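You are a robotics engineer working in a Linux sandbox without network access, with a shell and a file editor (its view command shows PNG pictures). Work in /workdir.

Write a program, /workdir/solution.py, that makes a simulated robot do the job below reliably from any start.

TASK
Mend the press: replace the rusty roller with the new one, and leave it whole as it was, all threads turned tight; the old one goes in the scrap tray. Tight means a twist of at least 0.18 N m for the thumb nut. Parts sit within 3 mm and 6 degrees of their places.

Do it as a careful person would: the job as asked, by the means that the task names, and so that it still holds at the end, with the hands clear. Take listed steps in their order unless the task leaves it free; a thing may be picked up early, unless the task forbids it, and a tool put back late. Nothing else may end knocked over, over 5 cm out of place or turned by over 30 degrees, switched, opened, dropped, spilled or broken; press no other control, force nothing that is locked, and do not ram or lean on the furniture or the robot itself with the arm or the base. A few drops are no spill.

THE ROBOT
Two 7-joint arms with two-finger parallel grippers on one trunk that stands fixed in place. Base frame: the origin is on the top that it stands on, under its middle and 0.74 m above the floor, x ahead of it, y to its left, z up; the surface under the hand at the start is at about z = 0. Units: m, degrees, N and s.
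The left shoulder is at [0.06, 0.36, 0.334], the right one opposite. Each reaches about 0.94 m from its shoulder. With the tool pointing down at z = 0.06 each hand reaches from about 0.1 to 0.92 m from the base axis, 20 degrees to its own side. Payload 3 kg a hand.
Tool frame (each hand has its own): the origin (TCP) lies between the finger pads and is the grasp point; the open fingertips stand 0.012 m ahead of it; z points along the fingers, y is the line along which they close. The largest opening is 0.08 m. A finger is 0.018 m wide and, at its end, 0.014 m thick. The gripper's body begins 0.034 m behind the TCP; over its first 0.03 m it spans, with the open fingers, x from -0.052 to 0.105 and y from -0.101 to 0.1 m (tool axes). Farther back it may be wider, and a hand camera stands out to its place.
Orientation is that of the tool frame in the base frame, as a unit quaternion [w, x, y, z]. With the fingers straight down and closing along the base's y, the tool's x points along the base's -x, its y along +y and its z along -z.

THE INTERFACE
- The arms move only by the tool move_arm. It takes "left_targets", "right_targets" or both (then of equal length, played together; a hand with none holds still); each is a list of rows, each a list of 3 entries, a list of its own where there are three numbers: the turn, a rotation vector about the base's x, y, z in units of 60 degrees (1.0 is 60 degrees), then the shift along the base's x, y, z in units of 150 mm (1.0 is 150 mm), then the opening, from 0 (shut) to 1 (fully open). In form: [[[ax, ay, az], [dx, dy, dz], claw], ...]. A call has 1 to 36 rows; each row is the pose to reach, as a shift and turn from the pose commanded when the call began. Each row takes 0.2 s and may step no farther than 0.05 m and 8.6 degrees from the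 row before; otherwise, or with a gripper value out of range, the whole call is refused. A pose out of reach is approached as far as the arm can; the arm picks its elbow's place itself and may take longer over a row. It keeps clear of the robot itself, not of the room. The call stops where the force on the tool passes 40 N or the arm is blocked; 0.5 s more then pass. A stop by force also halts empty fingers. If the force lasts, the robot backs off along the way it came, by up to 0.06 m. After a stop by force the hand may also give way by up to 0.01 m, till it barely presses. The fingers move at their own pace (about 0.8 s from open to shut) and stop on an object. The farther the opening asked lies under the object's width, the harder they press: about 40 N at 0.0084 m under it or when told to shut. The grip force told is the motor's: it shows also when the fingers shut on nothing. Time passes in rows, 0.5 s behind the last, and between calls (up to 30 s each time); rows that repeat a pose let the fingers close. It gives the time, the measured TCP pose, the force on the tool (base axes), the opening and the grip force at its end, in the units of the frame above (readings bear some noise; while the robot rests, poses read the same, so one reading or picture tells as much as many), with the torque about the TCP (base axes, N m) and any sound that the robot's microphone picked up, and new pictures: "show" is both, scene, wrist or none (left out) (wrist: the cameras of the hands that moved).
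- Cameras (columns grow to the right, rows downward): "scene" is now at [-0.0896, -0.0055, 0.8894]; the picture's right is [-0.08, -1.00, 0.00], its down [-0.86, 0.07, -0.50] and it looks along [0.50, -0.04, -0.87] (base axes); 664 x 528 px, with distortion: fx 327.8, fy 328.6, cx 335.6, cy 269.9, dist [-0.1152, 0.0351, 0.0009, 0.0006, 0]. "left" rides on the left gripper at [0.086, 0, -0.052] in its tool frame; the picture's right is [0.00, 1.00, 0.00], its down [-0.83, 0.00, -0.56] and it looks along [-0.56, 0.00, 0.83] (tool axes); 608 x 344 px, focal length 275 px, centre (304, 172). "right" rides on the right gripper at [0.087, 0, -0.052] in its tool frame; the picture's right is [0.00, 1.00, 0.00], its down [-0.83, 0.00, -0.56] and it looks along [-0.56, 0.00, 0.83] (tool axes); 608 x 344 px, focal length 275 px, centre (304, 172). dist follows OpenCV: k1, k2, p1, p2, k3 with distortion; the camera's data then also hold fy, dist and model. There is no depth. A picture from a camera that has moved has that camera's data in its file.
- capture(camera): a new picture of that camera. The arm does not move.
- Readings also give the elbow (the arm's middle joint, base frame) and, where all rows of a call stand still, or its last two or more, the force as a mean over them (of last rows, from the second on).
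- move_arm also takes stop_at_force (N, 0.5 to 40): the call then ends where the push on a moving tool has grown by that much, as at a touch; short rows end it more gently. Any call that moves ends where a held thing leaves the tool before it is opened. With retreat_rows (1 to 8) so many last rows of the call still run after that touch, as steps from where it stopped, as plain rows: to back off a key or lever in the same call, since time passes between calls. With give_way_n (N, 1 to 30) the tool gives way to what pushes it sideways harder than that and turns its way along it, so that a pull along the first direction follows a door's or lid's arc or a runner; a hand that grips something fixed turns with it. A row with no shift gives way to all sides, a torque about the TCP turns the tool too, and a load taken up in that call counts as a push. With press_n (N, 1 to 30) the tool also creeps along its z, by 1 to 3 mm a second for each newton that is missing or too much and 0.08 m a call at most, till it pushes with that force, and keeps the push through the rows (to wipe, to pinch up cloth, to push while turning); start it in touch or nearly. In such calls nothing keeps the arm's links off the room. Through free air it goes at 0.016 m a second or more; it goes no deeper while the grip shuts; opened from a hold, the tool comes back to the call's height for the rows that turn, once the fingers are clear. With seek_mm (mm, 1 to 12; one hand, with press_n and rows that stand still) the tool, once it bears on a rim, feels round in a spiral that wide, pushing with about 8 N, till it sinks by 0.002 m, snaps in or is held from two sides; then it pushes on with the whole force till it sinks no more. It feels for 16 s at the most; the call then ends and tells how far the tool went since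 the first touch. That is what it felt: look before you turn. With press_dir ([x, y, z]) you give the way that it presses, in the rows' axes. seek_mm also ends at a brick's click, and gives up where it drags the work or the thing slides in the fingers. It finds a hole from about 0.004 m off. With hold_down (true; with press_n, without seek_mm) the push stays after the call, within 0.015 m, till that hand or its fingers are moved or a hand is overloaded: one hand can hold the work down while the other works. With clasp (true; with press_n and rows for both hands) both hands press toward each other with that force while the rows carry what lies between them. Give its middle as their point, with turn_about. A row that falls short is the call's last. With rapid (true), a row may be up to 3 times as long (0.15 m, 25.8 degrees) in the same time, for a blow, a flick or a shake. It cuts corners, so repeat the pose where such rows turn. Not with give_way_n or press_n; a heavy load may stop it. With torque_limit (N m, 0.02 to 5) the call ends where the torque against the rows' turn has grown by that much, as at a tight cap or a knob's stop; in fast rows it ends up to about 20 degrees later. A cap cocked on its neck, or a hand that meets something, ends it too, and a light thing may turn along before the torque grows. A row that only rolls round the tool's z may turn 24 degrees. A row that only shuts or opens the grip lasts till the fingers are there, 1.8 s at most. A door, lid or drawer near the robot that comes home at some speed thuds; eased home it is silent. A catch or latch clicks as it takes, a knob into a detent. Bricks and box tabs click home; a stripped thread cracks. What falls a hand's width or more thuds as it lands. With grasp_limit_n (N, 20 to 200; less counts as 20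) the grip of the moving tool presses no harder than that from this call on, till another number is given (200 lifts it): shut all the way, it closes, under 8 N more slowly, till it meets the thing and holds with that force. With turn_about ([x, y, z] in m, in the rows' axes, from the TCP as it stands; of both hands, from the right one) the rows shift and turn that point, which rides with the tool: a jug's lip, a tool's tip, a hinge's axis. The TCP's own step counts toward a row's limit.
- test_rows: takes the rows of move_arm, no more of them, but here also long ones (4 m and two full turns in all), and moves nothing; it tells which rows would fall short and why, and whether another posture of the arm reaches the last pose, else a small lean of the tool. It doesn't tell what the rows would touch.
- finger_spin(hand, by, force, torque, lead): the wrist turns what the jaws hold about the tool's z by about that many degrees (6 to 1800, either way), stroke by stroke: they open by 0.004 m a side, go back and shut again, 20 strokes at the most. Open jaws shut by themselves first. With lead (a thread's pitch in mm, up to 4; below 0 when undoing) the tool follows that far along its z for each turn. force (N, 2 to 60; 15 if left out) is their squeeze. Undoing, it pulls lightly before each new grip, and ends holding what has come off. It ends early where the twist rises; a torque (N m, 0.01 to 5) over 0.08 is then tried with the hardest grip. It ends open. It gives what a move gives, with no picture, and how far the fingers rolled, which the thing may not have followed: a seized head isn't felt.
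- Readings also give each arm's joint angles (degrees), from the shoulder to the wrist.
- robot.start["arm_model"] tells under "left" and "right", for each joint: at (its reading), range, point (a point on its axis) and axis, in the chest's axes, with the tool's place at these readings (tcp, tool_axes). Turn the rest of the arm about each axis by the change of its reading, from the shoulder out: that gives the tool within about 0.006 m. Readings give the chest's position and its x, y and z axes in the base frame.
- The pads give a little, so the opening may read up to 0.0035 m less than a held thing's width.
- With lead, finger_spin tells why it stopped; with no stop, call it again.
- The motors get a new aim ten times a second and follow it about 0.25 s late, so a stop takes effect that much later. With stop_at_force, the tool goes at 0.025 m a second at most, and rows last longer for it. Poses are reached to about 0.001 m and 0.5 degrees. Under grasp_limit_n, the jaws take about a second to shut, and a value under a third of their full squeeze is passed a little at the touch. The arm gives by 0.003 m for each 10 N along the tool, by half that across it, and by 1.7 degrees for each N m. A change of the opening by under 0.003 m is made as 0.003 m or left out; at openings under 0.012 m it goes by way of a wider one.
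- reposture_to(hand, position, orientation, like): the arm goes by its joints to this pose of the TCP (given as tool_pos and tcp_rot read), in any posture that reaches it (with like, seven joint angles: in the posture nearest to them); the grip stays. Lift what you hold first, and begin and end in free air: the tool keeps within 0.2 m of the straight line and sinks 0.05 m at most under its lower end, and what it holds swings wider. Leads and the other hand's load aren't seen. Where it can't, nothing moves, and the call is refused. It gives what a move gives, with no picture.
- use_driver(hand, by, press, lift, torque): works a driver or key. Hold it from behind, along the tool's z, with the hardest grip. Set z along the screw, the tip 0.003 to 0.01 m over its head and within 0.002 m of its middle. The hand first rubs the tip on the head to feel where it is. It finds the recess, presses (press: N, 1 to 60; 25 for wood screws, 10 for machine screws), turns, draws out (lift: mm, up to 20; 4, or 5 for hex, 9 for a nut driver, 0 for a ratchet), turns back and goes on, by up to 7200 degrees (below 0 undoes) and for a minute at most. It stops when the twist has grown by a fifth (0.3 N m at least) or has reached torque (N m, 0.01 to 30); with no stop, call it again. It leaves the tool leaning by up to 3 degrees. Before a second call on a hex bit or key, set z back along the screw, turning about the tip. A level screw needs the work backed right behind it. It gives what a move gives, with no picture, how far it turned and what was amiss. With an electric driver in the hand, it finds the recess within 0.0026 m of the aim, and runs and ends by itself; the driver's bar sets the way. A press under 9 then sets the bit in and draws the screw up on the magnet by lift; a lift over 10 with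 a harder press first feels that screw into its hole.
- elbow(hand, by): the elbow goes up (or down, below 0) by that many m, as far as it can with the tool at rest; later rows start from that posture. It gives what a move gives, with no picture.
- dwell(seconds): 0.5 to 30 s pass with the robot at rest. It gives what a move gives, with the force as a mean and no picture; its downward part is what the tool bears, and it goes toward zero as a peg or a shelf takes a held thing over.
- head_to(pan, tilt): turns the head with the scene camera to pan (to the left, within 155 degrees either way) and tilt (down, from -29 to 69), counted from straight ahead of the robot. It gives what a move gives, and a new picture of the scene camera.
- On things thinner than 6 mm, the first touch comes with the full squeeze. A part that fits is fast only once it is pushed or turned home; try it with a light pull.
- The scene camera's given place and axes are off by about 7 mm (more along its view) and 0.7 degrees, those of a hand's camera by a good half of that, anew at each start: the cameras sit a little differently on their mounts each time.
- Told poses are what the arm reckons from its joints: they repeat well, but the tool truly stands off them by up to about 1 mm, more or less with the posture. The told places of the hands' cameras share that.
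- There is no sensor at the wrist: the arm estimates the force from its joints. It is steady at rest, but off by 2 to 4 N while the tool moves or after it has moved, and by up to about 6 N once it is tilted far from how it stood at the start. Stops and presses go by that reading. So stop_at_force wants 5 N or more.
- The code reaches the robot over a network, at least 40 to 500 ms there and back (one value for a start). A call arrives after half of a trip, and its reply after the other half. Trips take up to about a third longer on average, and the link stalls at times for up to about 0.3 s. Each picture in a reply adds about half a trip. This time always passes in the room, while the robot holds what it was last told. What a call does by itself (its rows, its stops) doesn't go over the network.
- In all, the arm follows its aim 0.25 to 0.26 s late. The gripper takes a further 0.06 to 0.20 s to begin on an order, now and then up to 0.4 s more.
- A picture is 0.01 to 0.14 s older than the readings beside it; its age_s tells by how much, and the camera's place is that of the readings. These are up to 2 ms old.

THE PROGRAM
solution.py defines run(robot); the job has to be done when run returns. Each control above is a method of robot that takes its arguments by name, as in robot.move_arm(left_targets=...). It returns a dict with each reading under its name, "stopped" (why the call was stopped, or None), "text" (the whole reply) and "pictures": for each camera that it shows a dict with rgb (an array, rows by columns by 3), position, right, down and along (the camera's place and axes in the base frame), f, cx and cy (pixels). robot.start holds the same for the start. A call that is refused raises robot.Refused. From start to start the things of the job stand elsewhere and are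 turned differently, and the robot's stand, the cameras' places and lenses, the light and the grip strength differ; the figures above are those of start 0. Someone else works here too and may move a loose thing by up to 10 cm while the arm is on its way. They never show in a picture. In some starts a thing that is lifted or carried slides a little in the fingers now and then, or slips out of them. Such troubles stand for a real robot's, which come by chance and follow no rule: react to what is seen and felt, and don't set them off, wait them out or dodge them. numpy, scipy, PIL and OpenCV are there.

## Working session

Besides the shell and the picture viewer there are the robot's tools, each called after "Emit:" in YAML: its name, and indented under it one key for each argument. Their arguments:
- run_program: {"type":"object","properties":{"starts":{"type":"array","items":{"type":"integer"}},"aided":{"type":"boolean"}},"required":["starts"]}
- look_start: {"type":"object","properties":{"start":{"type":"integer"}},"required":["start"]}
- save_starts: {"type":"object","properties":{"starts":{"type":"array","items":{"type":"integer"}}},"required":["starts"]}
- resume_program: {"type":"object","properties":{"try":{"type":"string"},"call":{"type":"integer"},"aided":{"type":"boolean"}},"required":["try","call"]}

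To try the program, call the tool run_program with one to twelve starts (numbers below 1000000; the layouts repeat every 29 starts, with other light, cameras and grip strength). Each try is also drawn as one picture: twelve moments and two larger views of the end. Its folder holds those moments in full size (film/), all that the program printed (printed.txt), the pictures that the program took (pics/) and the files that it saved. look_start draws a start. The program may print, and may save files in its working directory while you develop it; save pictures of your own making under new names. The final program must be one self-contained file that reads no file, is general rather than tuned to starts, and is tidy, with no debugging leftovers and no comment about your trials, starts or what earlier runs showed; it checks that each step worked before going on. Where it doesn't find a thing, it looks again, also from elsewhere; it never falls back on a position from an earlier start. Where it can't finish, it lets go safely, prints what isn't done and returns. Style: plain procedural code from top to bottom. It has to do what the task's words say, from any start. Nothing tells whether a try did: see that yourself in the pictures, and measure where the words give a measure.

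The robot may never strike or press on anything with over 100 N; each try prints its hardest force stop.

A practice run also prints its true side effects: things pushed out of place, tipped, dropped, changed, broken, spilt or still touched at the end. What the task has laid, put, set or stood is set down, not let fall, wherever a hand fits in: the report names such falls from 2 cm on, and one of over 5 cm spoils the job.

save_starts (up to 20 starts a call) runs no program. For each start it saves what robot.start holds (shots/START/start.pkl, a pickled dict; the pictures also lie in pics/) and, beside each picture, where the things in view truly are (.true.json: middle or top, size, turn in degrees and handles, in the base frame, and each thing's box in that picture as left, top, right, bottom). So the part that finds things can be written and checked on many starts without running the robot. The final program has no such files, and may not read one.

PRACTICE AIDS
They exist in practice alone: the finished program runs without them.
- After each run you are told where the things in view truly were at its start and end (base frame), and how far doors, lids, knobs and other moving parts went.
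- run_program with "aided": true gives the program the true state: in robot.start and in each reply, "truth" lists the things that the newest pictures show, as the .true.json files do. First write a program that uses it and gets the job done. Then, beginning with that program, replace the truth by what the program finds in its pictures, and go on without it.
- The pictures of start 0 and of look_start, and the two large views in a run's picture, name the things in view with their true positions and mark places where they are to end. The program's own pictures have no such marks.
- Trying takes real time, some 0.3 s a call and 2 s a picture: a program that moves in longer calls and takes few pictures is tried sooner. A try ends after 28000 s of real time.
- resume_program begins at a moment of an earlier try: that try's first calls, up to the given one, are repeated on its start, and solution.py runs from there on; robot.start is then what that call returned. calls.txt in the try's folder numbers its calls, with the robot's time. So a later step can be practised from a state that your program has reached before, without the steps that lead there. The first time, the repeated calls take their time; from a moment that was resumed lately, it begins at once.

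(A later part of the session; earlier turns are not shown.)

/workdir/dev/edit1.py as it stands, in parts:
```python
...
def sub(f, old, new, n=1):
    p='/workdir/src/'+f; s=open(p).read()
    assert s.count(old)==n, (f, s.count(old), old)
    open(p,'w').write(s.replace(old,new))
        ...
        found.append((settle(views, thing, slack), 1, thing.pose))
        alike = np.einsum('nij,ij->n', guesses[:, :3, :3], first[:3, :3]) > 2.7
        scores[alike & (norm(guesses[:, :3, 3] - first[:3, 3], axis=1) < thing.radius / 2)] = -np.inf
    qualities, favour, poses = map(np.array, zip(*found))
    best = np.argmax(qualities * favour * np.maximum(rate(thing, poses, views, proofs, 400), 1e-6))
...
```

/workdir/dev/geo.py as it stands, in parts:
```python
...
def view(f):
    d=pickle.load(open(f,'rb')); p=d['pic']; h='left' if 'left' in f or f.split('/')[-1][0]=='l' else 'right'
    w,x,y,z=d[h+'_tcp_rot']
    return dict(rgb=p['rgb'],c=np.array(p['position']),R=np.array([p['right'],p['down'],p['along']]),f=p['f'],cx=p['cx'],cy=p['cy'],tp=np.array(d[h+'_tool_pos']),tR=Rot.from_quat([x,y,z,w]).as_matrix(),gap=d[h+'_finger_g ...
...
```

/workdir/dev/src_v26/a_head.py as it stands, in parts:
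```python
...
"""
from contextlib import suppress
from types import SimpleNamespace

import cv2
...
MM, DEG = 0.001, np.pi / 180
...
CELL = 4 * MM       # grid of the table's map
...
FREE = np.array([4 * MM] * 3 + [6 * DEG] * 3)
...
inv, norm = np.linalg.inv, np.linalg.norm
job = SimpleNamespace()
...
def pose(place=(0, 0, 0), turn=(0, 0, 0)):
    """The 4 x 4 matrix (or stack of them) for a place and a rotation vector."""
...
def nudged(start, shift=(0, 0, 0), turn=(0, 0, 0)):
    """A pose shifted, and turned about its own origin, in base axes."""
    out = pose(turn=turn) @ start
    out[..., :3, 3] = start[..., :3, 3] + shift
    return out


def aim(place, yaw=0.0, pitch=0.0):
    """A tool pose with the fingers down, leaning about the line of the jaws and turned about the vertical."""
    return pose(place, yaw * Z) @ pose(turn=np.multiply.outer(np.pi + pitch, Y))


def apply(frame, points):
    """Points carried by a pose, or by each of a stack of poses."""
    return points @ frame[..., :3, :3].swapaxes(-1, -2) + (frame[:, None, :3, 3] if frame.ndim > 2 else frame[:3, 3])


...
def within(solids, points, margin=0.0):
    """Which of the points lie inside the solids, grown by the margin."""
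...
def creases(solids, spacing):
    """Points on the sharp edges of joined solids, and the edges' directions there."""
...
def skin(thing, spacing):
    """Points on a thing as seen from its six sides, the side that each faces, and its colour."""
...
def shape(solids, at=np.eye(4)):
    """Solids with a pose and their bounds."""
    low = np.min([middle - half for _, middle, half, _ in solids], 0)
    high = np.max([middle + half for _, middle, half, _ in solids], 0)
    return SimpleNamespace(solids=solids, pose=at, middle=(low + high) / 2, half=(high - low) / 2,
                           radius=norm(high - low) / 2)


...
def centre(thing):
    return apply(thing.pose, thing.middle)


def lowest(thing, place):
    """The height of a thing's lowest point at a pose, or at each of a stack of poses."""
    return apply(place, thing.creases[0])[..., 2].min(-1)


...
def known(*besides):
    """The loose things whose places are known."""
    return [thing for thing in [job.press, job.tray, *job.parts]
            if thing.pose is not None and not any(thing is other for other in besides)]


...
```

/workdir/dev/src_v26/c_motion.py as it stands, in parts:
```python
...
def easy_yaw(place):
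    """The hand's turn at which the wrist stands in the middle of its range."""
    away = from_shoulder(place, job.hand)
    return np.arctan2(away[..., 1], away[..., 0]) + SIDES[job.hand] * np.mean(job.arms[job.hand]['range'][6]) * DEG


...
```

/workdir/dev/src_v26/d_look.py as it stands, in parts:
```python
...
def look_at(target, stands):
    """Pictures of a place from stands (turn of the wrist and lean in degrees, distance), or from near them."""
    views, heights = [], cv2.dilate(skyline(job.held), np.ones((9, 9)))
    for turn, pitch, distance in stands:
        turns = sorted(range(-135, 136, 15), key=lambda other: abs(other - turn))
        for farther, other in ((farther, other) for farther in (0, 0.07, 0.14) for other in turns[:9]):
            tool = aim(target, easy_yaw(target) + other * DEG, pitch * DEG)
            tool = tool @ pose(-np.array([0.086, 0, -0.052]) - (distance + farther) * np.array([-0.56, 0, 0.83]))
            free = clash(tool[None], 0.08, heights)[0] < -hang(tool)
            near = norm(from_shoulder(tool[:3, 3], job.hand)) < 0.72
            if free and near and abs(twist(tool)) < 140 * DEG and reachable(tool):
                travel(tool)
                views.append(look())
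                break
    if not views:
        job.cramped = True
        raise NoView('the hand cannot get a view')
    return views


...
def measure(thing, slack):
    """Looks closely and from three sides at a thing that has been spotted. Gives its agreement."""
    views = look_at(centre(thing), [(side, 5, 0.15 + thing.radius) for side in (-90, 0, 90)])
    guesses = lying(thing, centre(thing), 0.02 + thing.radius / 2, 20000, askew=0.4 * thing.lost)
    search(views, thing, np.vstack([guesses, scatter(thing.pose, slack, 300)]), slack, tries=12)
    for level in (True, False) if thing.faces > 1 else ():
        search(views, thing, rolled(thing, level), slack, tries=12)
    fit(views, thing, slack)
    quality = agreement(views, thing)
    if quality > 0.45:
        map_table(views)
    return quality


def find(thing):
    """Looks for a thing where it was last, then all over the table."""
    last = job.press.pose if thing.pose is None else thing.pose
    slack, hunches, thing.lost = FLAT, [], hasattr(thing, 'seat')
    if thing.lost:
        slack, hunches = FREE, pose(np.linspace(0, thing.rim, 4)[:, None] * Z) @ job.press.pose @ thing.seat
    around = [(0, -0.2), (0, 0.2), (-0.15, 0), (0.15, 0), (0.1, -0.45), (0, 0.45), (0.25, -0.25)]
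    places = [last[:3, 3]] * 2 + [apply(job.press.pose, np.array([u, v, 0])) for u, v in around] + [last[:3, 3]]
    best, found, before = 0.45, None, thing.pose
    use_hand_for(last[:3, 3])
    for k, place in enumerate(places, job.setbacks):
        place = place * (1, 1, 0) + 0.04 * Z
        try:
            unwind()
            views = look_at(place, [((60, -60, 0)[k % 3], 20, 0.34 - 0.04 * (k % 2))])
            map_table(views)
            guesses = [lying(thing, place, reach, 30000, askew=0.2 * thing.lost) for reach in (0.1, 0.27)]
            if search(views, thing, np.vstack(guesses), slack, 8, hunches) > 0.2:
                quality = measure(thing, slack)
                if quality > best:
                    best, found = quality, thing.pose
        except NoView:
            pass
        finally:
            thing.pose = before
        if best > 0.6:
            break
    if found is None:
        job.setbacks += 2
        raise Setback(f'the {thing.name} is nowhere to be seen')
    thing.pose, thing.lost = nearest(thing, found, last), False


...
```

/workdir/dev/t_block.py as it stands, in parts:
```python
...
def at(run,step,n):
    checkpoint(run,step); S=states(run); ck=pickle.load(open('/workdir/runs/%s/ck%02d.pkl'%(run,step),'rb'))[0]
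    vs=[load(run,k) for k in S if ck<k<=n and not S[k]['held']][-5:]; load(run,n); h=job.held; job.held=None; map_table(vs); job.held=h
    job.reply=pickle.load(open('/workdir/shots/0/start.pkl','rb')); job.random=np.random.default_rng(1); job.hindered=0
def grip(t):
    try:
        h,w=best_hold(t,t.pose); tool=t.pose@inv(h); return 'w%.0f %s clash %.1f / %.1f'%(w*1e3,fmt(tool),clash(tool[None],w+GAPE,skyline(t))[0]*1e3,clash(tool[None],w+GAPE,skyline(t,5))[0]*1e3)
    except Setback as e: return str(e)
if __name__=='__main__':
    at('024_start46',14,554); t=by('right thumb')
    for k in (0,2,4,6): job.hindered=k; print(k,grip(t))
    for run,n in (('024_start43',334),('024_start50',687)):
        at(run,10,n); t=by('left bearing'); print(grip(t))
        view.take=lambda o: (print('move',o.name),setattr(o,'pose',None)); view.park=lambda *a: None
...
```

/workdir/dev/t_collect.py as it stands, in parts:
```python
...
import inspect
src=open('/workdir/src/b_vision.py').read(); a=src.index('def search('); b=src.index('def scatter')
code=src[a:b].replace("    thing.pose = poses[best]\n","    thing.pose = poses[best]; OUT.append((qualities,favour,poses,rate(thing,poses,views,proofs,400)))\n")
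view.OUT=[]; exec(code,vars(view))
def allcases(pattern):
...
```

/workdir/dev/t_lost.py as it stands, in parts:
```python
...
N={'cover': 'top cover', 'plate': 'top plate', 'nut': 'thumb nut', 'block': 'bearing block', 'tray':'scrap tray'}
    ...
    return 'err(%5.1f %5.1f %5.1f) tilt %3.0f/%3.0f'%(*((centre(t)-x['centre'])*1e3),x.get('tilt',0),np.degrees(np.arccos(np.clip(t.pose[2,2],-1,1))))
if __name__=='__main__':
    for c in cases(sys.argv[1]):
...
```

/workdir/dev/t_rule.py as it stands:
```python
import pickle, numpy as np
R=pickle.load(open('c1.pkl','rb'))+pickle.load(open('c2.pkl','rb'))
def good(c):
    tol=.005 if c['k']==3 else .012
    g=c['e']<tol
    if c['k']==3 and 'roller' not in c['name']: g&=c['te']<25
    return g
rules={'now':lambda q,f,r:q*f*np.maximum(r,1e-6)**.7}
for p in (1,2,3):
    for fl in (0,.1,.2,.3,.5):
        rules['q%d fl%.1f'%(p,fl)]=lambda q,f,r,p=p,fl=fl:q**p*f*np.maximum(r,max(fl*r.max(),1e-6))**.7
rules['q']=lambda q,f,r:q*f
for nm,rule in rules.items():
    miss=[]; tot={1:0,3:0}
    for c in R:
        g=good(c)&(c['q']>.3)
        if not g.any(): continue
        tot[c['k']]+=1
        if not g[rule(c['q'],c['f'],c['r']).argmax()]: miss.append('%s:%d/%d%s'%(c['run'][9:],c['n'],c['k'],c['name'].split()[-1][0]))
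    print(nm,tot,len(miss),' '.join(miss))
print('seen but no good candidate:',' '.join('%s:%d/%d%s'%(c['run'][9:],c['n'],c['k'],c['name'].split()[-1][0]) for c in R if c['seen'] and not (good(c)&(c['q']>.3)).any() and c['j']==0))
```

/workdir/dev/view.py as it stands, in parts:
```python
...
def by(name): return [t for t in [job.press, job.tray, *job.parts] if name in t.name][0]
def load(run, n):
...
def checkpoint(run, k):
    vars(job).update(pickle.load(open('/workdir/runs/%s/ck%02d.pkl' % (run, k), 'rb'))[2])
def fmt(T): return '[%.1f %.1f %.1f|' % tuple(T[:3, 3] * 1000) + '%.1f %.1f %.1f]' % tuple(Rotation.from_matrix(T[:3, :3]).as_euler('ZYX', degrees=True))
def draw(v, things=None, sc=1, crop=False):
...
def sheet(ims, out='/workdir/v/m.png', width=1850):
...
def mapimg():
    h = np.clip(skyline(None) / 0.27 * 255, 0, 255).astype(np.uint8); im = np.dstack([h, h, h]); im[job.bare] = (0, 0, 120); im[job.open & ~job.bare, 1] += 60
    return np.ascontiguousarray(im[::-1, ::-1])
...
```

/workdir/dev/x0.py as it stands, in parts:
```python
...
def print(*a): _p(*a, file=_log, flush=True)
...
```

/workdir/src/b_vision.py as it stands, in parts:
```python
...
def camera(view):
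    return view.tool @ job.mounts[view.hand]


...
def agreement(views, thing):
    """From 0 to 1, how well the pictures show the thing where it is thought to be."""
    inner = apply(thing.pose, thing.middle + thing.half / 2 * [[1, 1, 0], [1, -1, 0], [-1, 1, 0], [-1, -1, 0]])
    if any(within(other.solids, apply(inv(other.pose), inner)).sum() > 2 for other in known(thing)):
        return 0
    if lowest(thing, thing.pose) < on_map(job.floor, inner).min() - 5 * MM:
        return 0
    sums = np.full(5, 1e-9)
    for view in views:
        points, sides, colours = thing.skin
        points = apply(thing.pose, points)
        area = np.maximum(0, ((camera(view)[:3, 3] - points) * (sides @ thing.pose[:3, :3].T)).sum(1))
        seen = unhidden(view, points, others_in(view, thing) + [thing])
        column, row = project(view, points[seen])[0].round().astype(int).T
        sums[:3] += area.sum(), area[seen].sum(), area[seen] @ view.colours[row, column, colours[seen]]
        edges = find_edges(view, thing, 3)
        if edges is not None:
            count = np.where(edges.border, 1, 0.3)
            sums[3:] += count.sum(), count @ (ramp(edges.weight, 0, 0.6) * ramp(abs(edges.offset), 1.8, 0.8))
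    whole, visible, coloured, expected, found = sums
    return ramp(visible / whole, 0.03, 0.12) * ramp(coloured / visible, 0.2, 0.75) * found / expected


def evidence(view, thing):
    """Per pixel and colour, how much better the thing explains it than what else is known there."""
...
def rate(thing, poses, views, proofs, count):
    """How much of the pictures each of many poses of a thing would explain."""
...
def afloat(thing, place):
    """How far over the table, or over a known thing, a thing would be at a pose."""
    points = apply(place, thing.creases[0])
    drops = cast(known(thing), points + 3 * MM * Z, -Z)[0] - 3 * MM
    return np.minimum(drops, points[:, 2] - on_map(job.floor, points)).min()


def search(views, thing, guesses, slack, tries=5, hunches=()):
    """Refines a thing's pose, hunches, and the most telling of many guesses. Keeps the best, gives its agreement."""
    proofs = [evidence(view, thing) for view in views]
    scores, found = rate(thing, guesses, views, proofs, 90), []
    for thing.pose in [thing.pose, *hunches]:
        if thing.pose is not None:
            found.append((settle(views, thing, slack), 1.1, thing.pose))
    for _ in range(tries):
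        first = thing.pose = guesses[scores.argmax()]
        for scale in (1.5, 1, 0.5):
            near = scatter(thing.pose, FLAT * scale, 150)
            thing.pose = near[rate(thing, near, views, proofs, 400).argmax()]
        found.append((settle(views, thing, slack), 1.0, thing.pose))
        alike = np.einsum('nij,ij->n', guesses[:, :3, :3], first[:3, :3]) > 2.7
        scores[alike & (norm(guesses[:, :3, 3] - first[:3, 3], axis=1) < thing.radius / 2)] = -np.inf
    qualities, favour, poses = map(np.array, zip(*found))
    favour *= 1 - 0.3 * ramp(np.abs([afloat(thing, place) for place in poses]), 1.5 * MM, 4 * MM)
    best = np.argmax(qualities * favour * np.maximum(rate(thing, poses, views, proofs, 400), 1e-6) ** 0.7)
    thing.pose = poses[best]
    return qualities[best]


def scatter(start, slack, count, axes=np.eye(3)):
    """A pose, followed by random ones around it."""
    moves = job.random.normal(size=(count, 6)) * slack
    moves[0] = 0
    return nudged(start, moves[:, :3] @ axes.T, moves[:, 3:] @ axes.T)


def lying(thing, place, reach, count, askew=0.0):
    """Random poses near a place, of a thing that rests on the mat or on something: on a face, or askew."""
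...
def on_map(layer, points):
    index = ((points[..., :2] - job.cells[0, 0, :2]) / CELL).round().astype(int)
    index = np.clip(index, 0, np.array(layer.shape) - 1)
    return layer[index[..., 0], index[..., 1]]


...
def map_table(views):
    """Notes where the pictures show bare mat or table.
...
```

```bash
cd /workdir/dev; sed -i 's/tot={1:0,3:0}/tot={1:0,2:0,3:0}/' t_rule.py; sleep 60; cat c1.out c2.out; python3 t_rule.py
```

```text
176
285
now {1: 109, 2: 15, 3: 245} 14 44:346/1r 48:436/1r 48:452/1r 50:411/1r 51:81/3c 53:439/1r 53:452/1r 65:247/1r 66:78/3c 50:294/3b 50:294/3b 57:428/3n 57:428/3n 65:327/1b
q1 fl0.0 {1: 109, 2: 15, 3: 245} 14 44:346/1r 48:436/1r 48:452/1r 50:411/1r 51:81/3c 53:439/1r 53:452/1r 65:247/1r 66:78/3c 50:294/3b 50:294/3b 57:428/3n 57:428/3n 65:327/1b
q1 fl0.1 {1: 109, 2: 15, 3: 245} 14 44:346/1r 48:436/1r 48:452/1r 50:411/1r 51:81/3c 53:439/1r 53:452/1r 65:247/1r 66:78/3c 50:294/3b 50:294/3b 57:428/3n 57:428/3n 65:327/1b
q1 fl0.2 {1: 109, 2: 15, 3: 245} 14 44:346/1r 48:436/1r 48:452/1r 50:411/1r 51:81/3c 53:439/1r 53:452/1r 65:247/1r 66:78/3c 50:294/3b 50:294/3b 57:428/3n 57:428/3n 65:327/1b
q1 fl0.3 {1: 109, 2: 15, 3: 245} 13 44:346/1r 48:436/1r 48:452/1r 50:411/1r 51:81/3c 53:439/1r 65:247/1r 66:78/3c 50:294/3b 50:294/3b 57:428/3n 57:428/3n 65:327/1b
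q1 fl0.5 {1: 109, 2: 15, 3: 245} 11 44:346/1r 50:411/1r 51:81/3c 53:439/1r 65:247/1r 66:78/3c 50:294/3b 50:294/3b 57:428/3n 57:428/3n 65:327/1b
q2 fl0.0 {1: 109, 2: 15, 3: 245} 10 44:346/1r 50:411/1r 51:81/3c 53:439/1r 65:247/1r 57:171/1b 57:200/1b 57:428/3n 57:428/3n 65:327/1b
q2 fl0.1 {1: 109, 2: 15, 3: 245} 10 44:346/1r 50:411/1r 51:81/3c 53:439/1r 65:247/1r 57:171/1b 57:200/1b 57:428/3n 57:428/3n 65:327/1b
q2 fl0.2 {1: 109, 2: 15, 3: 245} 10 44:346/1r 50:411/1r 51:81/3c 53:439/1r 65:247/1r 57:171/1b 57:200/1b 57:428/3n 57:428/3n 65:327/1b
q2 fl0.3 {1: 109, 2: 15, 3: 245} 10 44:346/1r 50:411/1r 51:81/3c 53:439/1r 65:247/1r 57:171/1b 57:200/1b 57:428/3n 57:428/3n 65:327/1b
q2 fl0.5 {1: 109, 2: 15, 3: 245} 7 44:346/1r 51:81/3c 57:171/1b 57:200/1b 57:428/3n 57:428/3n 65:327/1b
q3 fl0.0 {1: 109, 2: 15, 3: 245} 7 44:346/1r 51:81/3c 57:171/1b 57:200/1b 57:428/3n 57:428/3n 65:327/1b
q3 fl0.1 {1: 109, 2: 15, 3: 245} 7 44:346/1r 51:81/3c 57:171/1b 57:200/1b 57:428/3n 57:428/3n 65:327/1b
q3 fl0.2 {1: 109, 2: 15, 3: 245} 7 44:346/1r 51:81/3c 57:171/1b 57:200/1b 57:428/3n 57:428/3n 65:327/1b
q3 fl0.3 {1: 109, 2: 15, 3: 245} 8 44:346/1r 48:452/1r 51:81/3c 57:171/1b 57:200/1b 57:428/3n 57:428/3n 65:327/1b
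q3 fl0.5 {1: 109, 2: 15, 3: 245} 7 48:452/1r 51:81/3c 57:171/1b 57:200/1b 57:428/3n 57:428/3n 65:327/1b
q {1: 109, 2: 15, 3: 245} 10 51:81/3c 56:328/1b 57:171/1b 57:200/1b 57:428/3n 57:428/3n 57:457/3n 58:229/1b 64:423/1b 65:327/1b
seen but no good candidate: 40:333/2r 40:337/1r 44:359/3r 44:371/2r 48:449/3r 48:461/2r 50:420/2r 50:433/2r 53:68/1c 53:84/3c 53:88/1c 53:448/2r 53:465/3r 63:253/1r 63:301/2r 63:305/1r 66:68/1c 66:78/3c 66:112/1c 66:126/3c 66:131/1c 66:334/1r 66:348/3r 66:366/3r 40:433/3b 40:554/1n 43:223/3b 44:235/3b 46:326/3b 50:242/3b 50:262/1b 50:276/3b 50:294/3b 52:353/3b 56:259/3b 56:342/3b 56:369/3b 57:428/3n 57:457/3n 57:542/1n 58:325/3b 59:209/3b 59:327/1b 61:147/1n 61:161/3n 64:183/3n
```

```bash
cd /workdir/dev; cat > t_one.py <<'EOF'
from t_lost import *
src=open('/workdir/src/b_vision.py').read(); a=src.index('def search('); b=src.index('def scatter')
code=src[a:b].replace("    thing.pose = poses[best]\n","    thing.pose = poses[best]; OUT.append((qualities,favour,poses,rate(thing,poses,views,proofs,400)))\n")
view.OUT=[]; exec(code,vars(view))
def first(run,n,name,step,show=True):
    checkpoint(run,step); v=load(run,n); t=by(name); t.lost=True; job.held=None; job.random=np.random.default_rng(1)
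    eye=camera(v); place=eye[:3,3]+eye[:3,2]*(0.04-eye[2,3])/eye[2,2]; map_table([v])
    hunches=pose(np.linspace(0, t.rim, 4)[:, None] * Z) @ job.press.pose @ t.seat
    view.search([v],t,np.vstack([lying(t,place,r,30000,askew=.2) for r in (.1,.27)]),FREE,8,hunches)
    print(run,n,name,[(np.round(x['centre'],3)) for x in v.truth if x['name']==N.get(t.name.split()[-1],t.name)])
    for q,f,p,r in zip(*view.OUT[-1]): print('   %.2f %.2f %6.1f'%(q,f,r),fmt(p))
    g,d=evidence(v,t); col=np.bincount(t.skin[2]).argmax()
    e=cv2.resize(np.uint8(np.clip(g[...,col]*255+128,0,255)),None,fx=2,fy=2,interpolation=0)
    return [draw(v,[t]),np.dstack([e]*3)]
if __name__=='__main__':
    sheet(first('026_start66',334,'new',9)+first('026_start63',253,'new',9)+first('024_start44',346,'new',9)+first('026_start66',68,'cover',2),width=1300)
EOF
python3 t_one.py
```

```text
026_start66 334 new [array([ 0.305, -0.188,  0.025])]
   0.00 0.77   -7.6 [304.0 -190.0 182.3|0.9 1.3 -3.5]
   0.40 0.99   -3.2 [355.3 49.0 103.5|-1.3 -2.0 -2.8]
   0.27 0.77   -2.1 [356.7 53.1 113.1|-2.5 -0.3 -3.5]
   0.35 1.02   -0.5 [356.9 52.2 129.0|-2.2 0.5 -4.0]
   0.30 1.09    1.3 [358.5 48.1 140.0|4.6 -0.2 -2.0]
   0.21 1.00   18.5 [108.2 -320.6 18.5|37.0 18.9 -5.5]
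   0.00 0.70   16.4 [107.4 -330.8 11.8|-144.9 2.2 1.9]
   0.28 0.70   19.0 [98.6 -321.0 12.0|-135.5 -1.2 -1.0]
   0.11 1.00   23.0 [91.3 -336.6 16.4|-166.4 -0.7 2.0]
   0.48 0.70   17.5 [123.9 -298.5 50.7|-176.8 4.9 -35.8]
   0.31 0.70   17.7 [115.9 -309.0 34.9|-166.8 -65.4 44.0]
   0.00 0.70   15.0 [114.0 -345.2 10.0|30.6 0.6 0.3]
   0.31 0.70   17.4 [126.0 -306.3 44.8|-149.7 -34.5 -27.3]
026_start63 253 new [array([ 0.305, -0.238,  0.025])]
   0.01 0.77   -7.6 [306.2 -240.9 184.7|-1.9 -0.6 0.7]
   0.39 1.10   -0.8 [358.5 1.3 100.3|4.5 0.7 -1.3]
   0.35 0.77   -0.7 [358.6 4.0 113.9|2.6 1.0 -1.9]
   0.25 1.08   -1.0 [358.6 1.8 125.1|2.9 -0.9 6.1]
   0.26 0.77   -1.0 [359.3 -0.2 141.9|1.1 0.4 -2.2]
   0.07 1.00   23.2 [93.4 -340.6 17.2|-161.8 -0.1 1.0]
   0.27 0.70   14.8 [98.2 -315.3 11.5|-145.1 1.2 -0.4]
   0.23 0.85   21.6 [99.3 -322.9 15.2|35.8 0.6 2.6]
   0.08 1.00   21.7 [98.2 -361.0 16.2|-176.8 1.3 -2.3]
   0.10 0.93   22.2 [93.8 -346.0 15.7|5.7 -0.3 -2.4]
   0.12 0.70   21.1 [125.4 -342.1 47.3|-153.8 5.1 27.2]
   0.09 0.70   16.7 [113.3 -338.7 39.3|-149.0 38.8 19.5]
   0.19 0.70   18.7 [115.8 -323.7 33.3|-152.2 -32.2 -19.5]
024_start44 346 new [array([ 0.304, -0.05 ,  0.102])]
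   0.32 0.77   -8.3 [305.3 -48.7 166.6|4.0 0.9 2.7]
   0.80 0.77    4.0 [304.7 -49.4 101.0|-0.0 -3.6 -0.1]
   0.69 1.09    1.9 [303.5 -49.1 105.5|-0.0 2.3 0.8]
   0.28 0.77   -5.1 [310.0 -49.6 128.8|-0.6 0.6 -0.3]
   0.21 0.77   -6.3 [306.8 -49.6 142.6|-0.1 -2.1 -0.3]
   0.28 0.91   17.7 [487.3 64.6 20.3|12.1 -0.6 -2.4]
   0.49 0.70   18.9 [484.7 65.1 15.9|-175.8 -0.8 -5.6]
   0.24 1.00   16.5 [505.8 37.8 15.0|67.3 -1.0 0.5]
   0.57 1.00   18.6 [481.9 72.5 20.0|-177.2 -0.0 -3.7]
   0.54 0.70   18.3 [477.8 59.5 25.8|-0.5 21.4 -0.8]
   0.58 0.98   16.7 [482.1 89.6 19.7|1.7 -2.7 2.4]
   0.57 0.70   13.9 [448.9 53.7 67.4|-171.8 27.2 -42.4]
   0.56 0.70   14.4 [470.1 58.7 36.5|178.8 29.8 12.2]
026_start66 68 cover [array([0.178, 0.102, 0.025])]
   0.00 0.77  -32.4 [316.5 139.0 175.0|-0.9 -5.7 -1.3]
   0.00 1.10  -43.0 [349.1 48.7 130.8|2.5 3.1 3.1]
   0.00 1.10  -37.9 [351.6 49.3 136.1|-1.8 -3.1 -1.4]
   0.00 1.00  -35.0 [354.9 50.4 147.8|-1.2 -1.3 -3.8]
   0.00 0.77  -35.6 [352.9 53.1 156.2|0.7 -3.9 3.7]
   0.00 0.70   35.8 [175.9 108.3 35.2|171.4 -10.0 -175.7]
   0.00 0.70   36.3 [176.4 110.4 36.2|-8.6 10.1 175.4]
   0.00 0.70   22.7 [168.9 110.7 -6.2|171.5 -10.0 -0.3]
   0.15 0.73   25.5 [161.2 102.5 54.0|150.1 0.6 -178.5]
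   0.18 1.00   13.0 [127.3 79.6 50.4|111.7 6.4 -179.4]
   0.00 0.70   22.2 [169.7 108.1 0.9|-8.5 9.9 -1.3]
   0.57 0.70   17.1 [175.7 55.3 78.7|171.4 -10.0 160.9]
   0.00 0.70   17.2 [193.8 91.2 37.3|-126.8 70.8 73.8]
```

View /workdir/v/m.png

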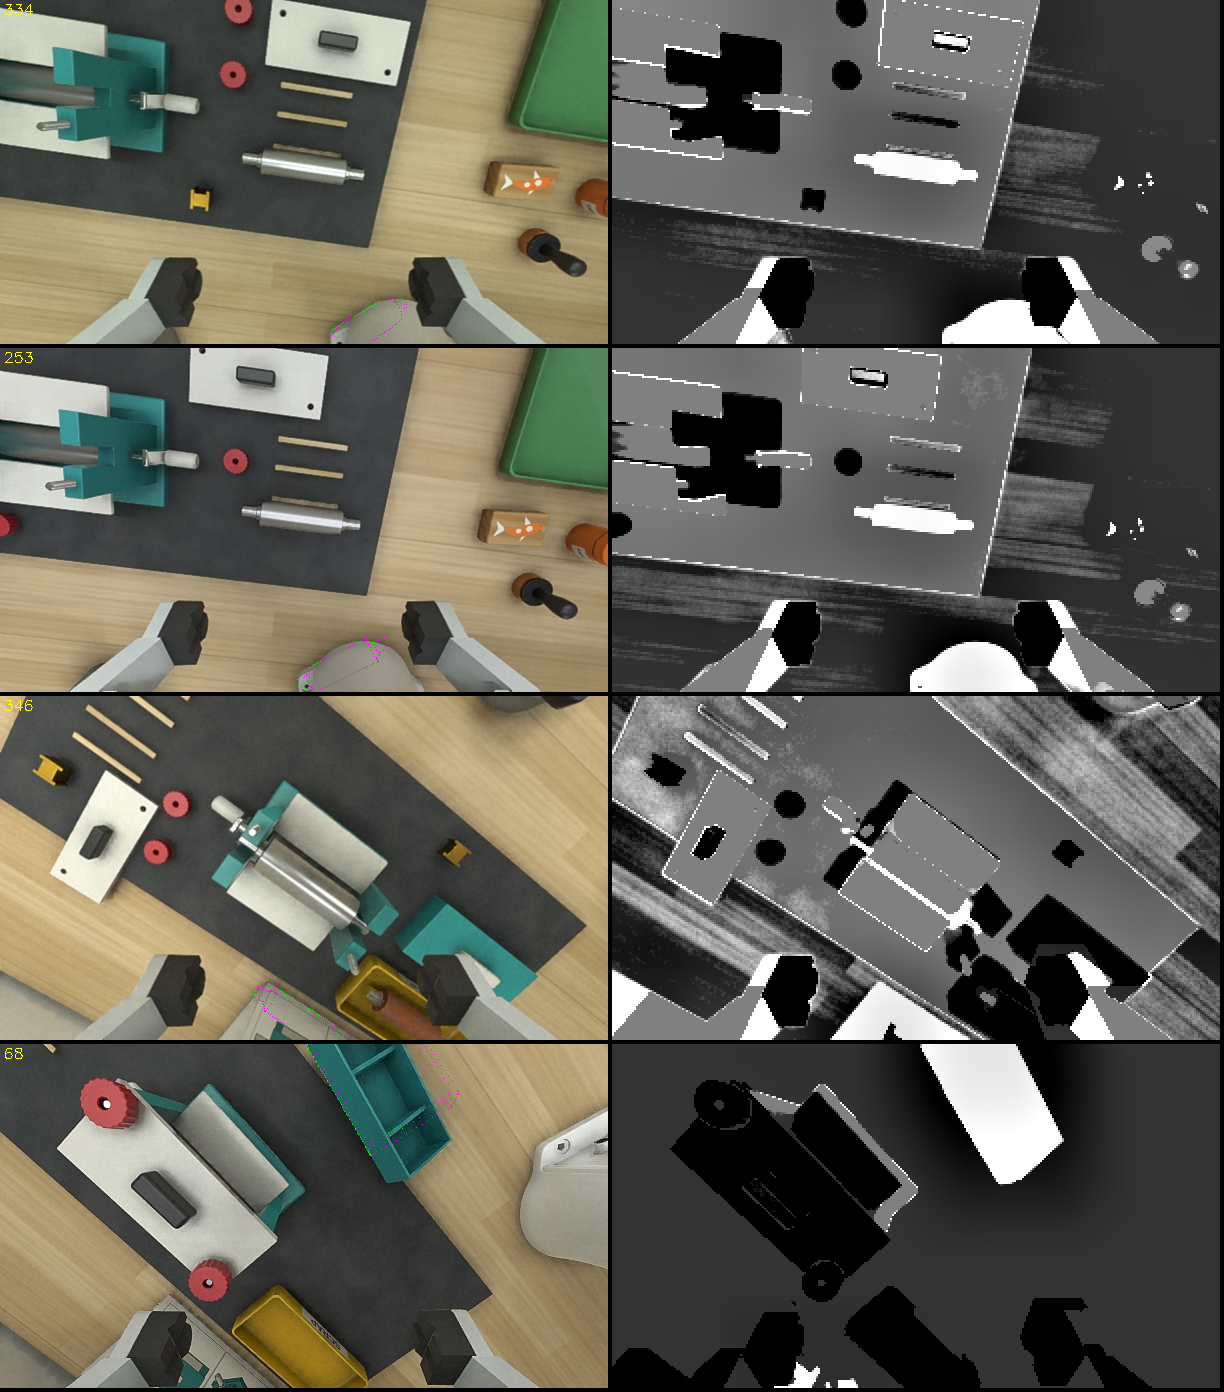

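```bash
cd /workdir/dev; cat >> t_rule.py <<'EOF'
print()
rules={}
for p in (1,1.5,2,3):
    for fl in (.3,.5,1,2):
        rules['q%.1f +%.1f'%(p,fl)]=lambda q,f,r,p=p,fl=fl:q**p*f*(fl+np.clip(r/max(r.max(),1e-6),0,1))
for nm,rule in rules.items():
    miss=[]
    for c in R:
        g=good(c)&(c['q']>.3)
        if g.any() and not g[rule(c['q'],c['f'],c['r']).argmax()]: miss.append('%s:%d/%d%s'%(c['run'][9:],c['n'],c['k'],c['name'].split()[-1][0]))
    print(nm,len(miss),' '.join(miss))
for c in R:
    if (c['run'][9:],c['n']) in (('51',81),('57',171),('57',428),('65',327)):
        print(c['run'],c['n'],c['j'],' '.join('%.2f/%.2f/%.0f/e%.0f,%.0f'%x for x in sorted(zip(c['q'],c['f'],c['r'],c['e']*1e3,c['te']))[::-1][:6]))
EOF
python3 t_rule.py | tail -26
```

```text
seen but no good candidate: 40:333/2r 40:337/1r 44:359/3r 44:371/2r 48:449/3r 48:461/2r 50:420/2r 50:433/2r 53:68/1c 53:84/3c 53:88/1c 53:448/2r 53:465/3r 63:253/1r 63:301/2r 63:305/1r 66:68/1c 66:78/3c 66:112/1c 66:126/3c 66:131/1c 66:334/1r 66:348/3r 66:366/3r 40:433/3b 40:554/1n 43:223/3b 44:235/3b 46:326/3b 50:242/3b 50:262/1b 50:276/3b 50:294/3b 52:353/3b 56:259/3b 56:342/3b 56:369/3b 57:428/3n 57:457/3n 57:542/1n 58:325/3b 59:209/3b 59:327/1b 61:147/1n 61:161/3n 64:183/3n

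q1.0 +0.3 13 44:346/1r 48:436/1r 48:452/1r 50:411/1r 51:81/3c 53:439/1r 65:247/1r 66:78/3c 50:294/3b 50:294/3b 57:428/3n 57:428/3n 65:327/1b
q1.0 +0.5 12 44:346/1r 50:411/1r 51:81/3c 53:439/1r 65:247/1r 66:78/3c 50:294/3b 50:294/3b 57:200/1b 57:428/3n 57:428/3n 65:327/1b
q1.0 +1.0 11 44:346/1r 50:411/1r 51:81/3c 53:439/1r 65:247/1r 50:294/3b 57:200/1b 57:428/3n 57:428/3n 57:457/3n 65:327/1b
q1.0 +2.0 10 44:346/1r 50:411/1r 51:81/3c 53:439/1r 65:247/1r 57:200/1b 57:428/3n 57:428/3n 57:457/3n 65:327/1b
q1.5 +0.3 9 44:346/1r 50:411/1r 51:81/3c 53:439/1r 65:247/1r 57:200/1b 57:428/3n 57:428/3n 65:327/1b
q1.5 +0.5 9 44:346/1r 50:411/1r 51:81/3c 53:439/1r 65:247/1r 57:200/1b 57:428/3n 57:428/3n 65:327/1b
q1.5 +1.0 9 44:346/1r 50:411/1r 51:81/3c 53:439/1r 65:247/1r 57:200/1b 57:428/3n 57:428/3n 65:327/1b
q1.5 +2.0 7 51:81/3c 57:171/1b 57:200/1b 57:428/3n 57:428/3n 58:229/1b 65:327/1b
q2.0 +0.3 9 44:346/1r 50:411/1r 51:81/3c 53:439/1r 65:247/1r 57:200/1b 57:428/3n 57:428/3n 65:327/1b
q2.0 +0.5 10 44:346/1r 50:411/1r 51:81/3c 53:439/1r 65:247/1r 57:171/1b 57:200/1b 57:428/3n 57:428/3n 65:327/1b
q2.0 +1.0 8 44:346/1r 51:81/3c 57:171/1b 57:200/1b 57:428/3n 57:428/3n 58:229/1b 65:327/1b
q2.0 +2.0 8 51:81/3c 56:328/1b 57:171/1b 57:200/1b 57:428/3n 57:428/3n 58:229/1b 65:327/1b
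q3.0 +0.3 8 44:346/1r 48:452/1r 51:81/3c 57:171/1b 57:200/1b 57:428/3n 57:428/3n 65:327/1b
q3.0 +0.5 7 48:452/1r 51:81/3c 57:171/1b 57:200/1b 57:428/3n 57:428/3n 65:327/1b
q3.0 +1.0 9 48:452/1r 51:81/3c 56:328/1b 57:171/1b 57:200/1b 57:428/3n 57:428/3n 58:229/1b 65:327/1b
q3.0 +2.0 9 48:452/1r 51:81/3c 56:328/1b 57:171/1b 57:200/1b 57:428/3n 57:428/3n 58:229/1b 65:327/1b
024_start51 81 0 0.49/0.97/131/e7,25 0.48/0.98/131/e7,25 0.48/1.08/131/e7,25 0.47/1.00/132/e6,27 0.47/1.00/132/e7,27 0.46/0.91/130/e4,24
024_start51 81 1 0.48/1.07/131/e7,25 0.47/1.00/132/e7,27 0.43/0.83/81/e7,146 0.36/0.70/67/e9,54 0.32/0.70/88/e10,52 0.14/1.00/12/e53,60
024_start51 81 2 0.48/0.98/131/e7,25 0.48/1.08/131/e7,25 0.40/0.81/81/e7,146 0.34/0.70/89/e8,47 0.22/0.89/63/e18,71 0.14/0.70/10/e59,63
026_start57 171 0 0.68/0.77/15/e25,13 0.51/1.00/24/e5,80 0.49/0.84/17/e7,96 0.48/1.00/23/e2,80 0.43/0.99/23/e2,88 0.41/1.00/22/e6,97
026_start57 428 0 0.84/1.00/34/e4,92 0.82/0.92/33/e8,52 0.81/0.96/32/e3,53 0.81/0.88/35/e3,52 0.80/0.95/35/e4,53 0.70/1.00/28/e6,129
026_start57 428 1 0.85/1.10/33/e4,91 0.83/0.90/34/e5,56 0.57/1.00/39/e1,11 0.52/0.92/27/e7,63 0.48/0.88/26/e3,118 0.48/0.85/23/e4,53
026_start57 428 2 0.85/1.00/31/e5,91 0.85/1.09/33/e4,91 0.84/1.00/31/e5,91 0.81/0.91/43/e3,2 0.80/0.86/44/e3,2 0.54/0.94/21/e2,65
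026_start65 327 0 0.92/1.00/22/e104,75 0.78/1.00/17/e106,82 0.75/0.95/22/e107,86 0.70/0.92/22/e1,3 0.66/0.91/18/e4,1 0.58/0.82/25/e4,98
```

```bash
cd /workdir/dev; cat > e14.py <<'EOF'
from edit1 import *
sub(B, '''        alike = np.einsum('nij,ij->n', guesses[:, :3, :3], first[:3, :3]) > 2.7
        scores[alike & (norm(guesses[:, :3, 3] - first[:3, 3], axis=1) < thing.radius / 2)] = -np.inf
''', '''        distance = norm(guesses[:, :3, 3] - first[:3, 3], axis=1) / thing.radius
        scores[distance < 2] *= 0.8
        scores[(distance < 0.5) & (np.einsum('nij,ij->n', guesses[:, :3, :3], first[:3, :3]) > 2.7)] = -np.inf
''')
sub(B, '''    best = np.argmax(qualities * favour * np.maximum(rate(thing, poses, views, proofs, 400), 1e-6) ** 0.7)
''', '''    scores = rate(thing, poses, views, proofs, 400).clip(1e-6)
    best = np.argmax(qualities ** 2 * favour * scores.clip(scores.max() / 2) ** 0.7)
''')
sub(B, "    points = apply(place, thing.creases[0])\n    drops", "    points = apply(place, np.vstack([thing.creases[0], thing.skin[0]]))\n    drops")
sub(B, '''    inner = apply(thing.pose, thing.middle + thing.half / 2 * [[1, 1, 0], [1, -1, 0], [-1, 1, 0], [-1, -1, 0]])
    if any(within(other.solids, apply(inv(other.pose), inner)).sum() > 2 for other in known(thing)):
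        return 0
    if lowest(thing, thing.pose) < on_map(job.floor, inner).min() - 5 * MM:
        return 0
    sums = np.full(5, 1e-9)
    for view in views:
        points, sides, colours = thing.skin
        points = apply(thing.pose, points)
''', '''    points, sides, colours = apply(thing.pose, thing.skin[0]), *thing.skin[1:]
    if any(within(other.solids, apply(inv(other.pose), points), -2 * MM).mean() > 0.1 for other in known(thing)):
        return 0
    if lowest(thing, thing.pose) < on_map(job.floor, points).min() - 5 * MM:
        return 0
    sums = np.full(5, 1e-9)
    for view in views:
''')
EOF
python3 e14.py; python3 t_one.py | awk '/start/{print} !/start/{if ($1>0.5) print}'
cat > t_wall.py <<'EOF'
from t_block import *
ims=[]
for run,step,n,name in (('026_start64',10,423,'left bear'),('026_start61',3,136,'right thumb'),('026_start59',10,455,'left bear'),('026_start55',3,169,'right thumb')):
    at(run,step,n); t=by(name); v=load(run,n); tr=[x['centre'] for x in v.truth if x['name']==N[name.split()[-1].replace('bear','block').replace('thumb','nut')]]
    wall=job.cells[...,0][job.clutter>1].min(); print(run,'wall',wall,tr)
    im=mapimg()
    for c in tr: cv2.circle(im,(int(im.shape[1]-1-(c[1]+.9)/CELL),int(im.shape[0]-1-(c[0]+.2)/CELL)),3,(255,0,0),-1)
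    ims+= [draw(v),cv2.resize(im[40:260,40:410],None,fx=1.6,fy=1.6,interpolation=0)]
sheet(ims,width=1250)
EOF
python3 t_wall.py
```

```text
026_start66 334 new [array([ 0.305, -0.188,  0.025])]
   0.79 0.87   17.4 [304.7 -189.1 21.9|0.4 0.1 -0.1]
   0.80 0.78   17.5 [304.6 -189.1 21.5|-179.4 0.1 0.5]
   0.63 0.70   12.4 [312.2 -192.0 47.4|5.7 26.3 24.1]
026_start63 253 new [array([ 0.305, -0.238,  0.025])]
   0.76 0.70   16.2 [305.1 -238.0 21.0|-0.3 -1.3 -0.3]
   0.62 0.70   12.8 [315.1 -240.8 53.5|148.5 44.6 -34.1]
024_start44 346 new [array([ 0.304, -0.05 ,  0.102])]
   0.80 1.10    4.0 [304.7 -49.4 101.0|-0.0 -3.6 -0.1]
   0.69 1.09    1.9 [303.5 -49.1 105.5|-0.0 2.3 0.8]
   0.58 0.97    0.6 [305.1 -34.3 99.7|179.4 -3.5 1.9]
   0.51 1.00   19.5 [484.2 68.6 16.6|179.5 -1.8 0.8]
   0.60 0.70   17.9 [477.4 68.6 26.5|6.6 19.8 6.5]
026_start66 68 cover [array([0.178, 0.102, 0.025])]
   0.57 0.70   16.2 [175.0 53.9 76.7|171.4 -10.0 159.0]
026_start64 wall 0.6559999999999999 [[0.585, -0.311, 0.011]]
026_start61 wall 0.708 [[0.658, -0.132, 0.008]]
026_start59 wall 0.6559999999999999 [[0.6, -0.188, 0.01], [0.384, -0.26, 0.02]]
026_start55 wall 0.704 [[0.735, -0.351, 0.013]]
```

View /workdir/v/m.png

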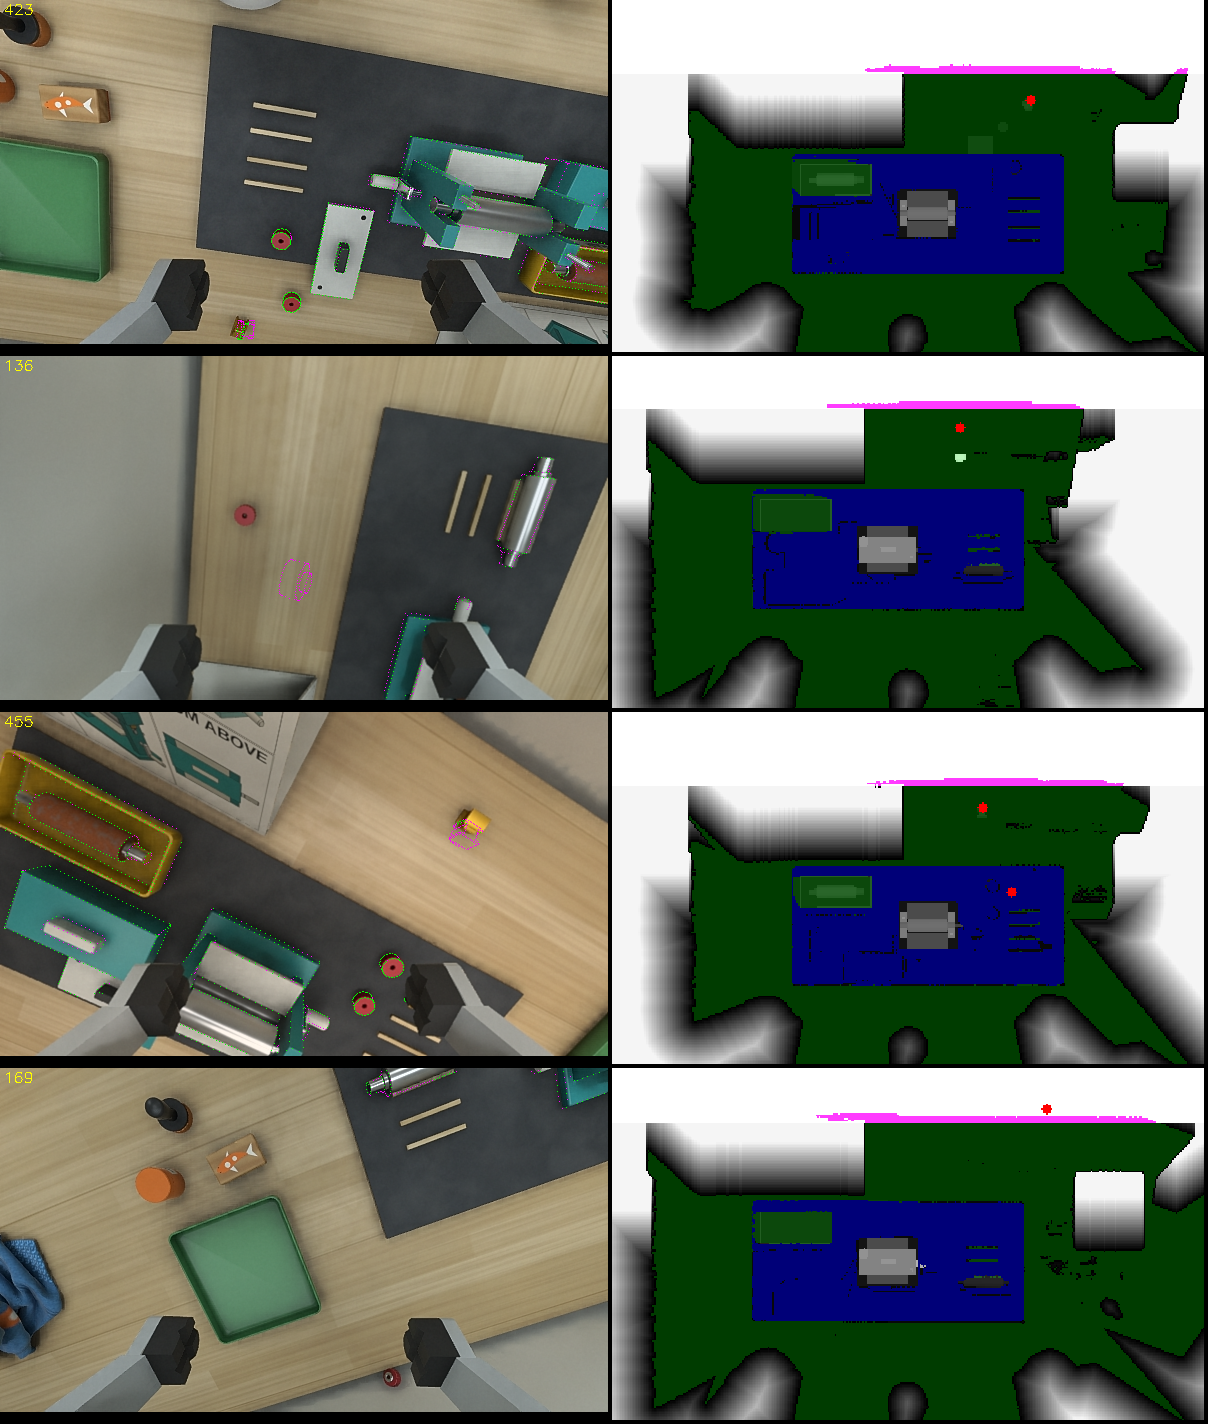

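```bash
cd /workdir/dev; cat > e15.py <<'EOF'
from edit1 import *
sub(A, "from contextlib import suppress\n", "from contextlib import suppress\nfrom itertools import product\n")
sub(D, '''        for farther, other in ((farther, other) for farther in (0, 0.07, 0.14) for other in turns[:9]):
            tool = aim(target, easy_yaw(target) + other * DEG, pitch * DEG)
''', '''        for lean, farther, other in product((pitch, pitch - 30), (0, 0.07, 0.14), turns[:9]):
            tool = aim(target, easy_yaw(target) + other * DEG, lean * DEG)
''')
sub(D, "    best, found, before = 0.45, None, thing.pose\n", "    best, found, before = 0.55, None, thing.pose\n")
sub(D, "        if best > 0.6:\n", "        if best > 0.62:\n")
sub(D, "    if quality > 0.45:\n        map_table(views)", "    if quality > 0.55:\n        map_table(views)")
EOF
python3 e15.py
cat > t_wall2.py <<'EOF'
from t_block import *
for run,step,n,name in (('026_start64',10,423,'left bear'),('026_start61',3,136,'right thumb'),('026_start59',10,455,'left bear')):
    at(run,step,n); t=by(name); v=load(run,n); t.lost=True; job.held=None
    c=[x['centre'] for x in v.truth if x['name']==N[name.split()[-1].replace('bear','block').replace('thumb','nut')]][0]
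    print(run,'q %.2f'%search([v],t,lying(t,np.array(c),.02,5000),FREE,8),fmt(t.pose))
    view.travel=lambda g: print('  view',fmt(g)); view.look=lambda: v
    look_at(centre(t), [(side, 5, 0.15 + t.radius) for side in (-90, 0, 90)])
    p=t.pose
    for a in range(0,180,30):
        t.pose=nudged(p,turn=a*DEG*Z); print('  ',a,grip(t))
EOF
python3 t_wall2.py
```

```text
026_start64 q 0.79 [584.0 -300.1 9.1|-9.9 2.1 91.5]
  view [547.2 -282.0 85.3|140.4 25.0 180.0]
  view [539.6 -326.7 85.3|-159.6 25.0 180.0]
   0 w23 [577.0 -311.1 21.1|167.9 22.0 173.3] clash -2.9 / -2.9
   30 w23 [584.0 -312.7 20.7|-163.3 24.6 174.5] clash -3.0 / -3.0
   60 w28 [590.4 -308.6 16.6|-176.3 17.2 178.4] clash -1.3 / -1.3
   90 w25 [592.4 -301.5 17.0|173.9 19.6 -177.8] clash -1.2 / -1.2
   120 w24 [591.3 -296.7 22.5|-160.7 25.9 -177.5] clash -4.5 / -4.5
   150 w23 [584.3 -286.1 19.3|-38.4 -48.7 -178.6] clash -0.8 / -0.8
026_start61 q 0.98 [657.1 -133.2 1.6|-168.2 -1.5 0.8]
  view [615.2 -114.1 86.6|155.8 25.0 180.0]
  view [614.1 -149.4 86.6|-159.2 25.0 180.0]
   0 w26 [656.2 -132.8 19.0|-179.7 20.4 -178.8] clash -3.8 / -3.8
   30 w26 [652.7 -132.8 18.0|-178.5 21.2 -178.3] clash -2.4 / -2.4
   60 w26 [656.6 -132.7 17.6|-178.5 21.6 -178.2] clash -1.9 / -1.9
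   90 w26 [654.7 -132.8 17.8|179.3 19.5 -178.7] clash -2.6 / -2.6
   120 w26 [656.5 -133.0 18.2|-180.0 20.1 -179.4] clash -3.3 / -3.3
   150 w26 [653.2 -133.3 16.4|179.7 17.7 179.6] clash -1.9 / -1.9
026_start59 q 0.86 [589.6 -188.0 10.0|90.5 0.3 89.7]
  view [509.6 -134.6 122.6|149.6 25.0 -180.0]
  view [495.2 -187.2 122.6|179.6 25.0 180.0]
   0 w24 [598.4 -187.9 25.4|-179.4 17.0 -179.7] clash -11.0 / -11.0
   30 w24 [594.3 -185.2 20.0|30.8 -48.1 179.6] clash -3.3 / -3.3
   60 w23 [585.2 -172.8 19.0|-26.4 -44.1 176.9] clash -2.7 / -2.7
   90 w23 [581.6 -176.0 21.0|180.0 23.5 -173.7] clash -2.9 / -2.9
   120 w23 [577.2 -181.7 19.9|30.7 -35.7 175.0] clash -2.4 / -2.4
   150 w24 [574.1 -179.3 23.5|150.3 28.4 179.7] clash -1.7 / -1.7
```

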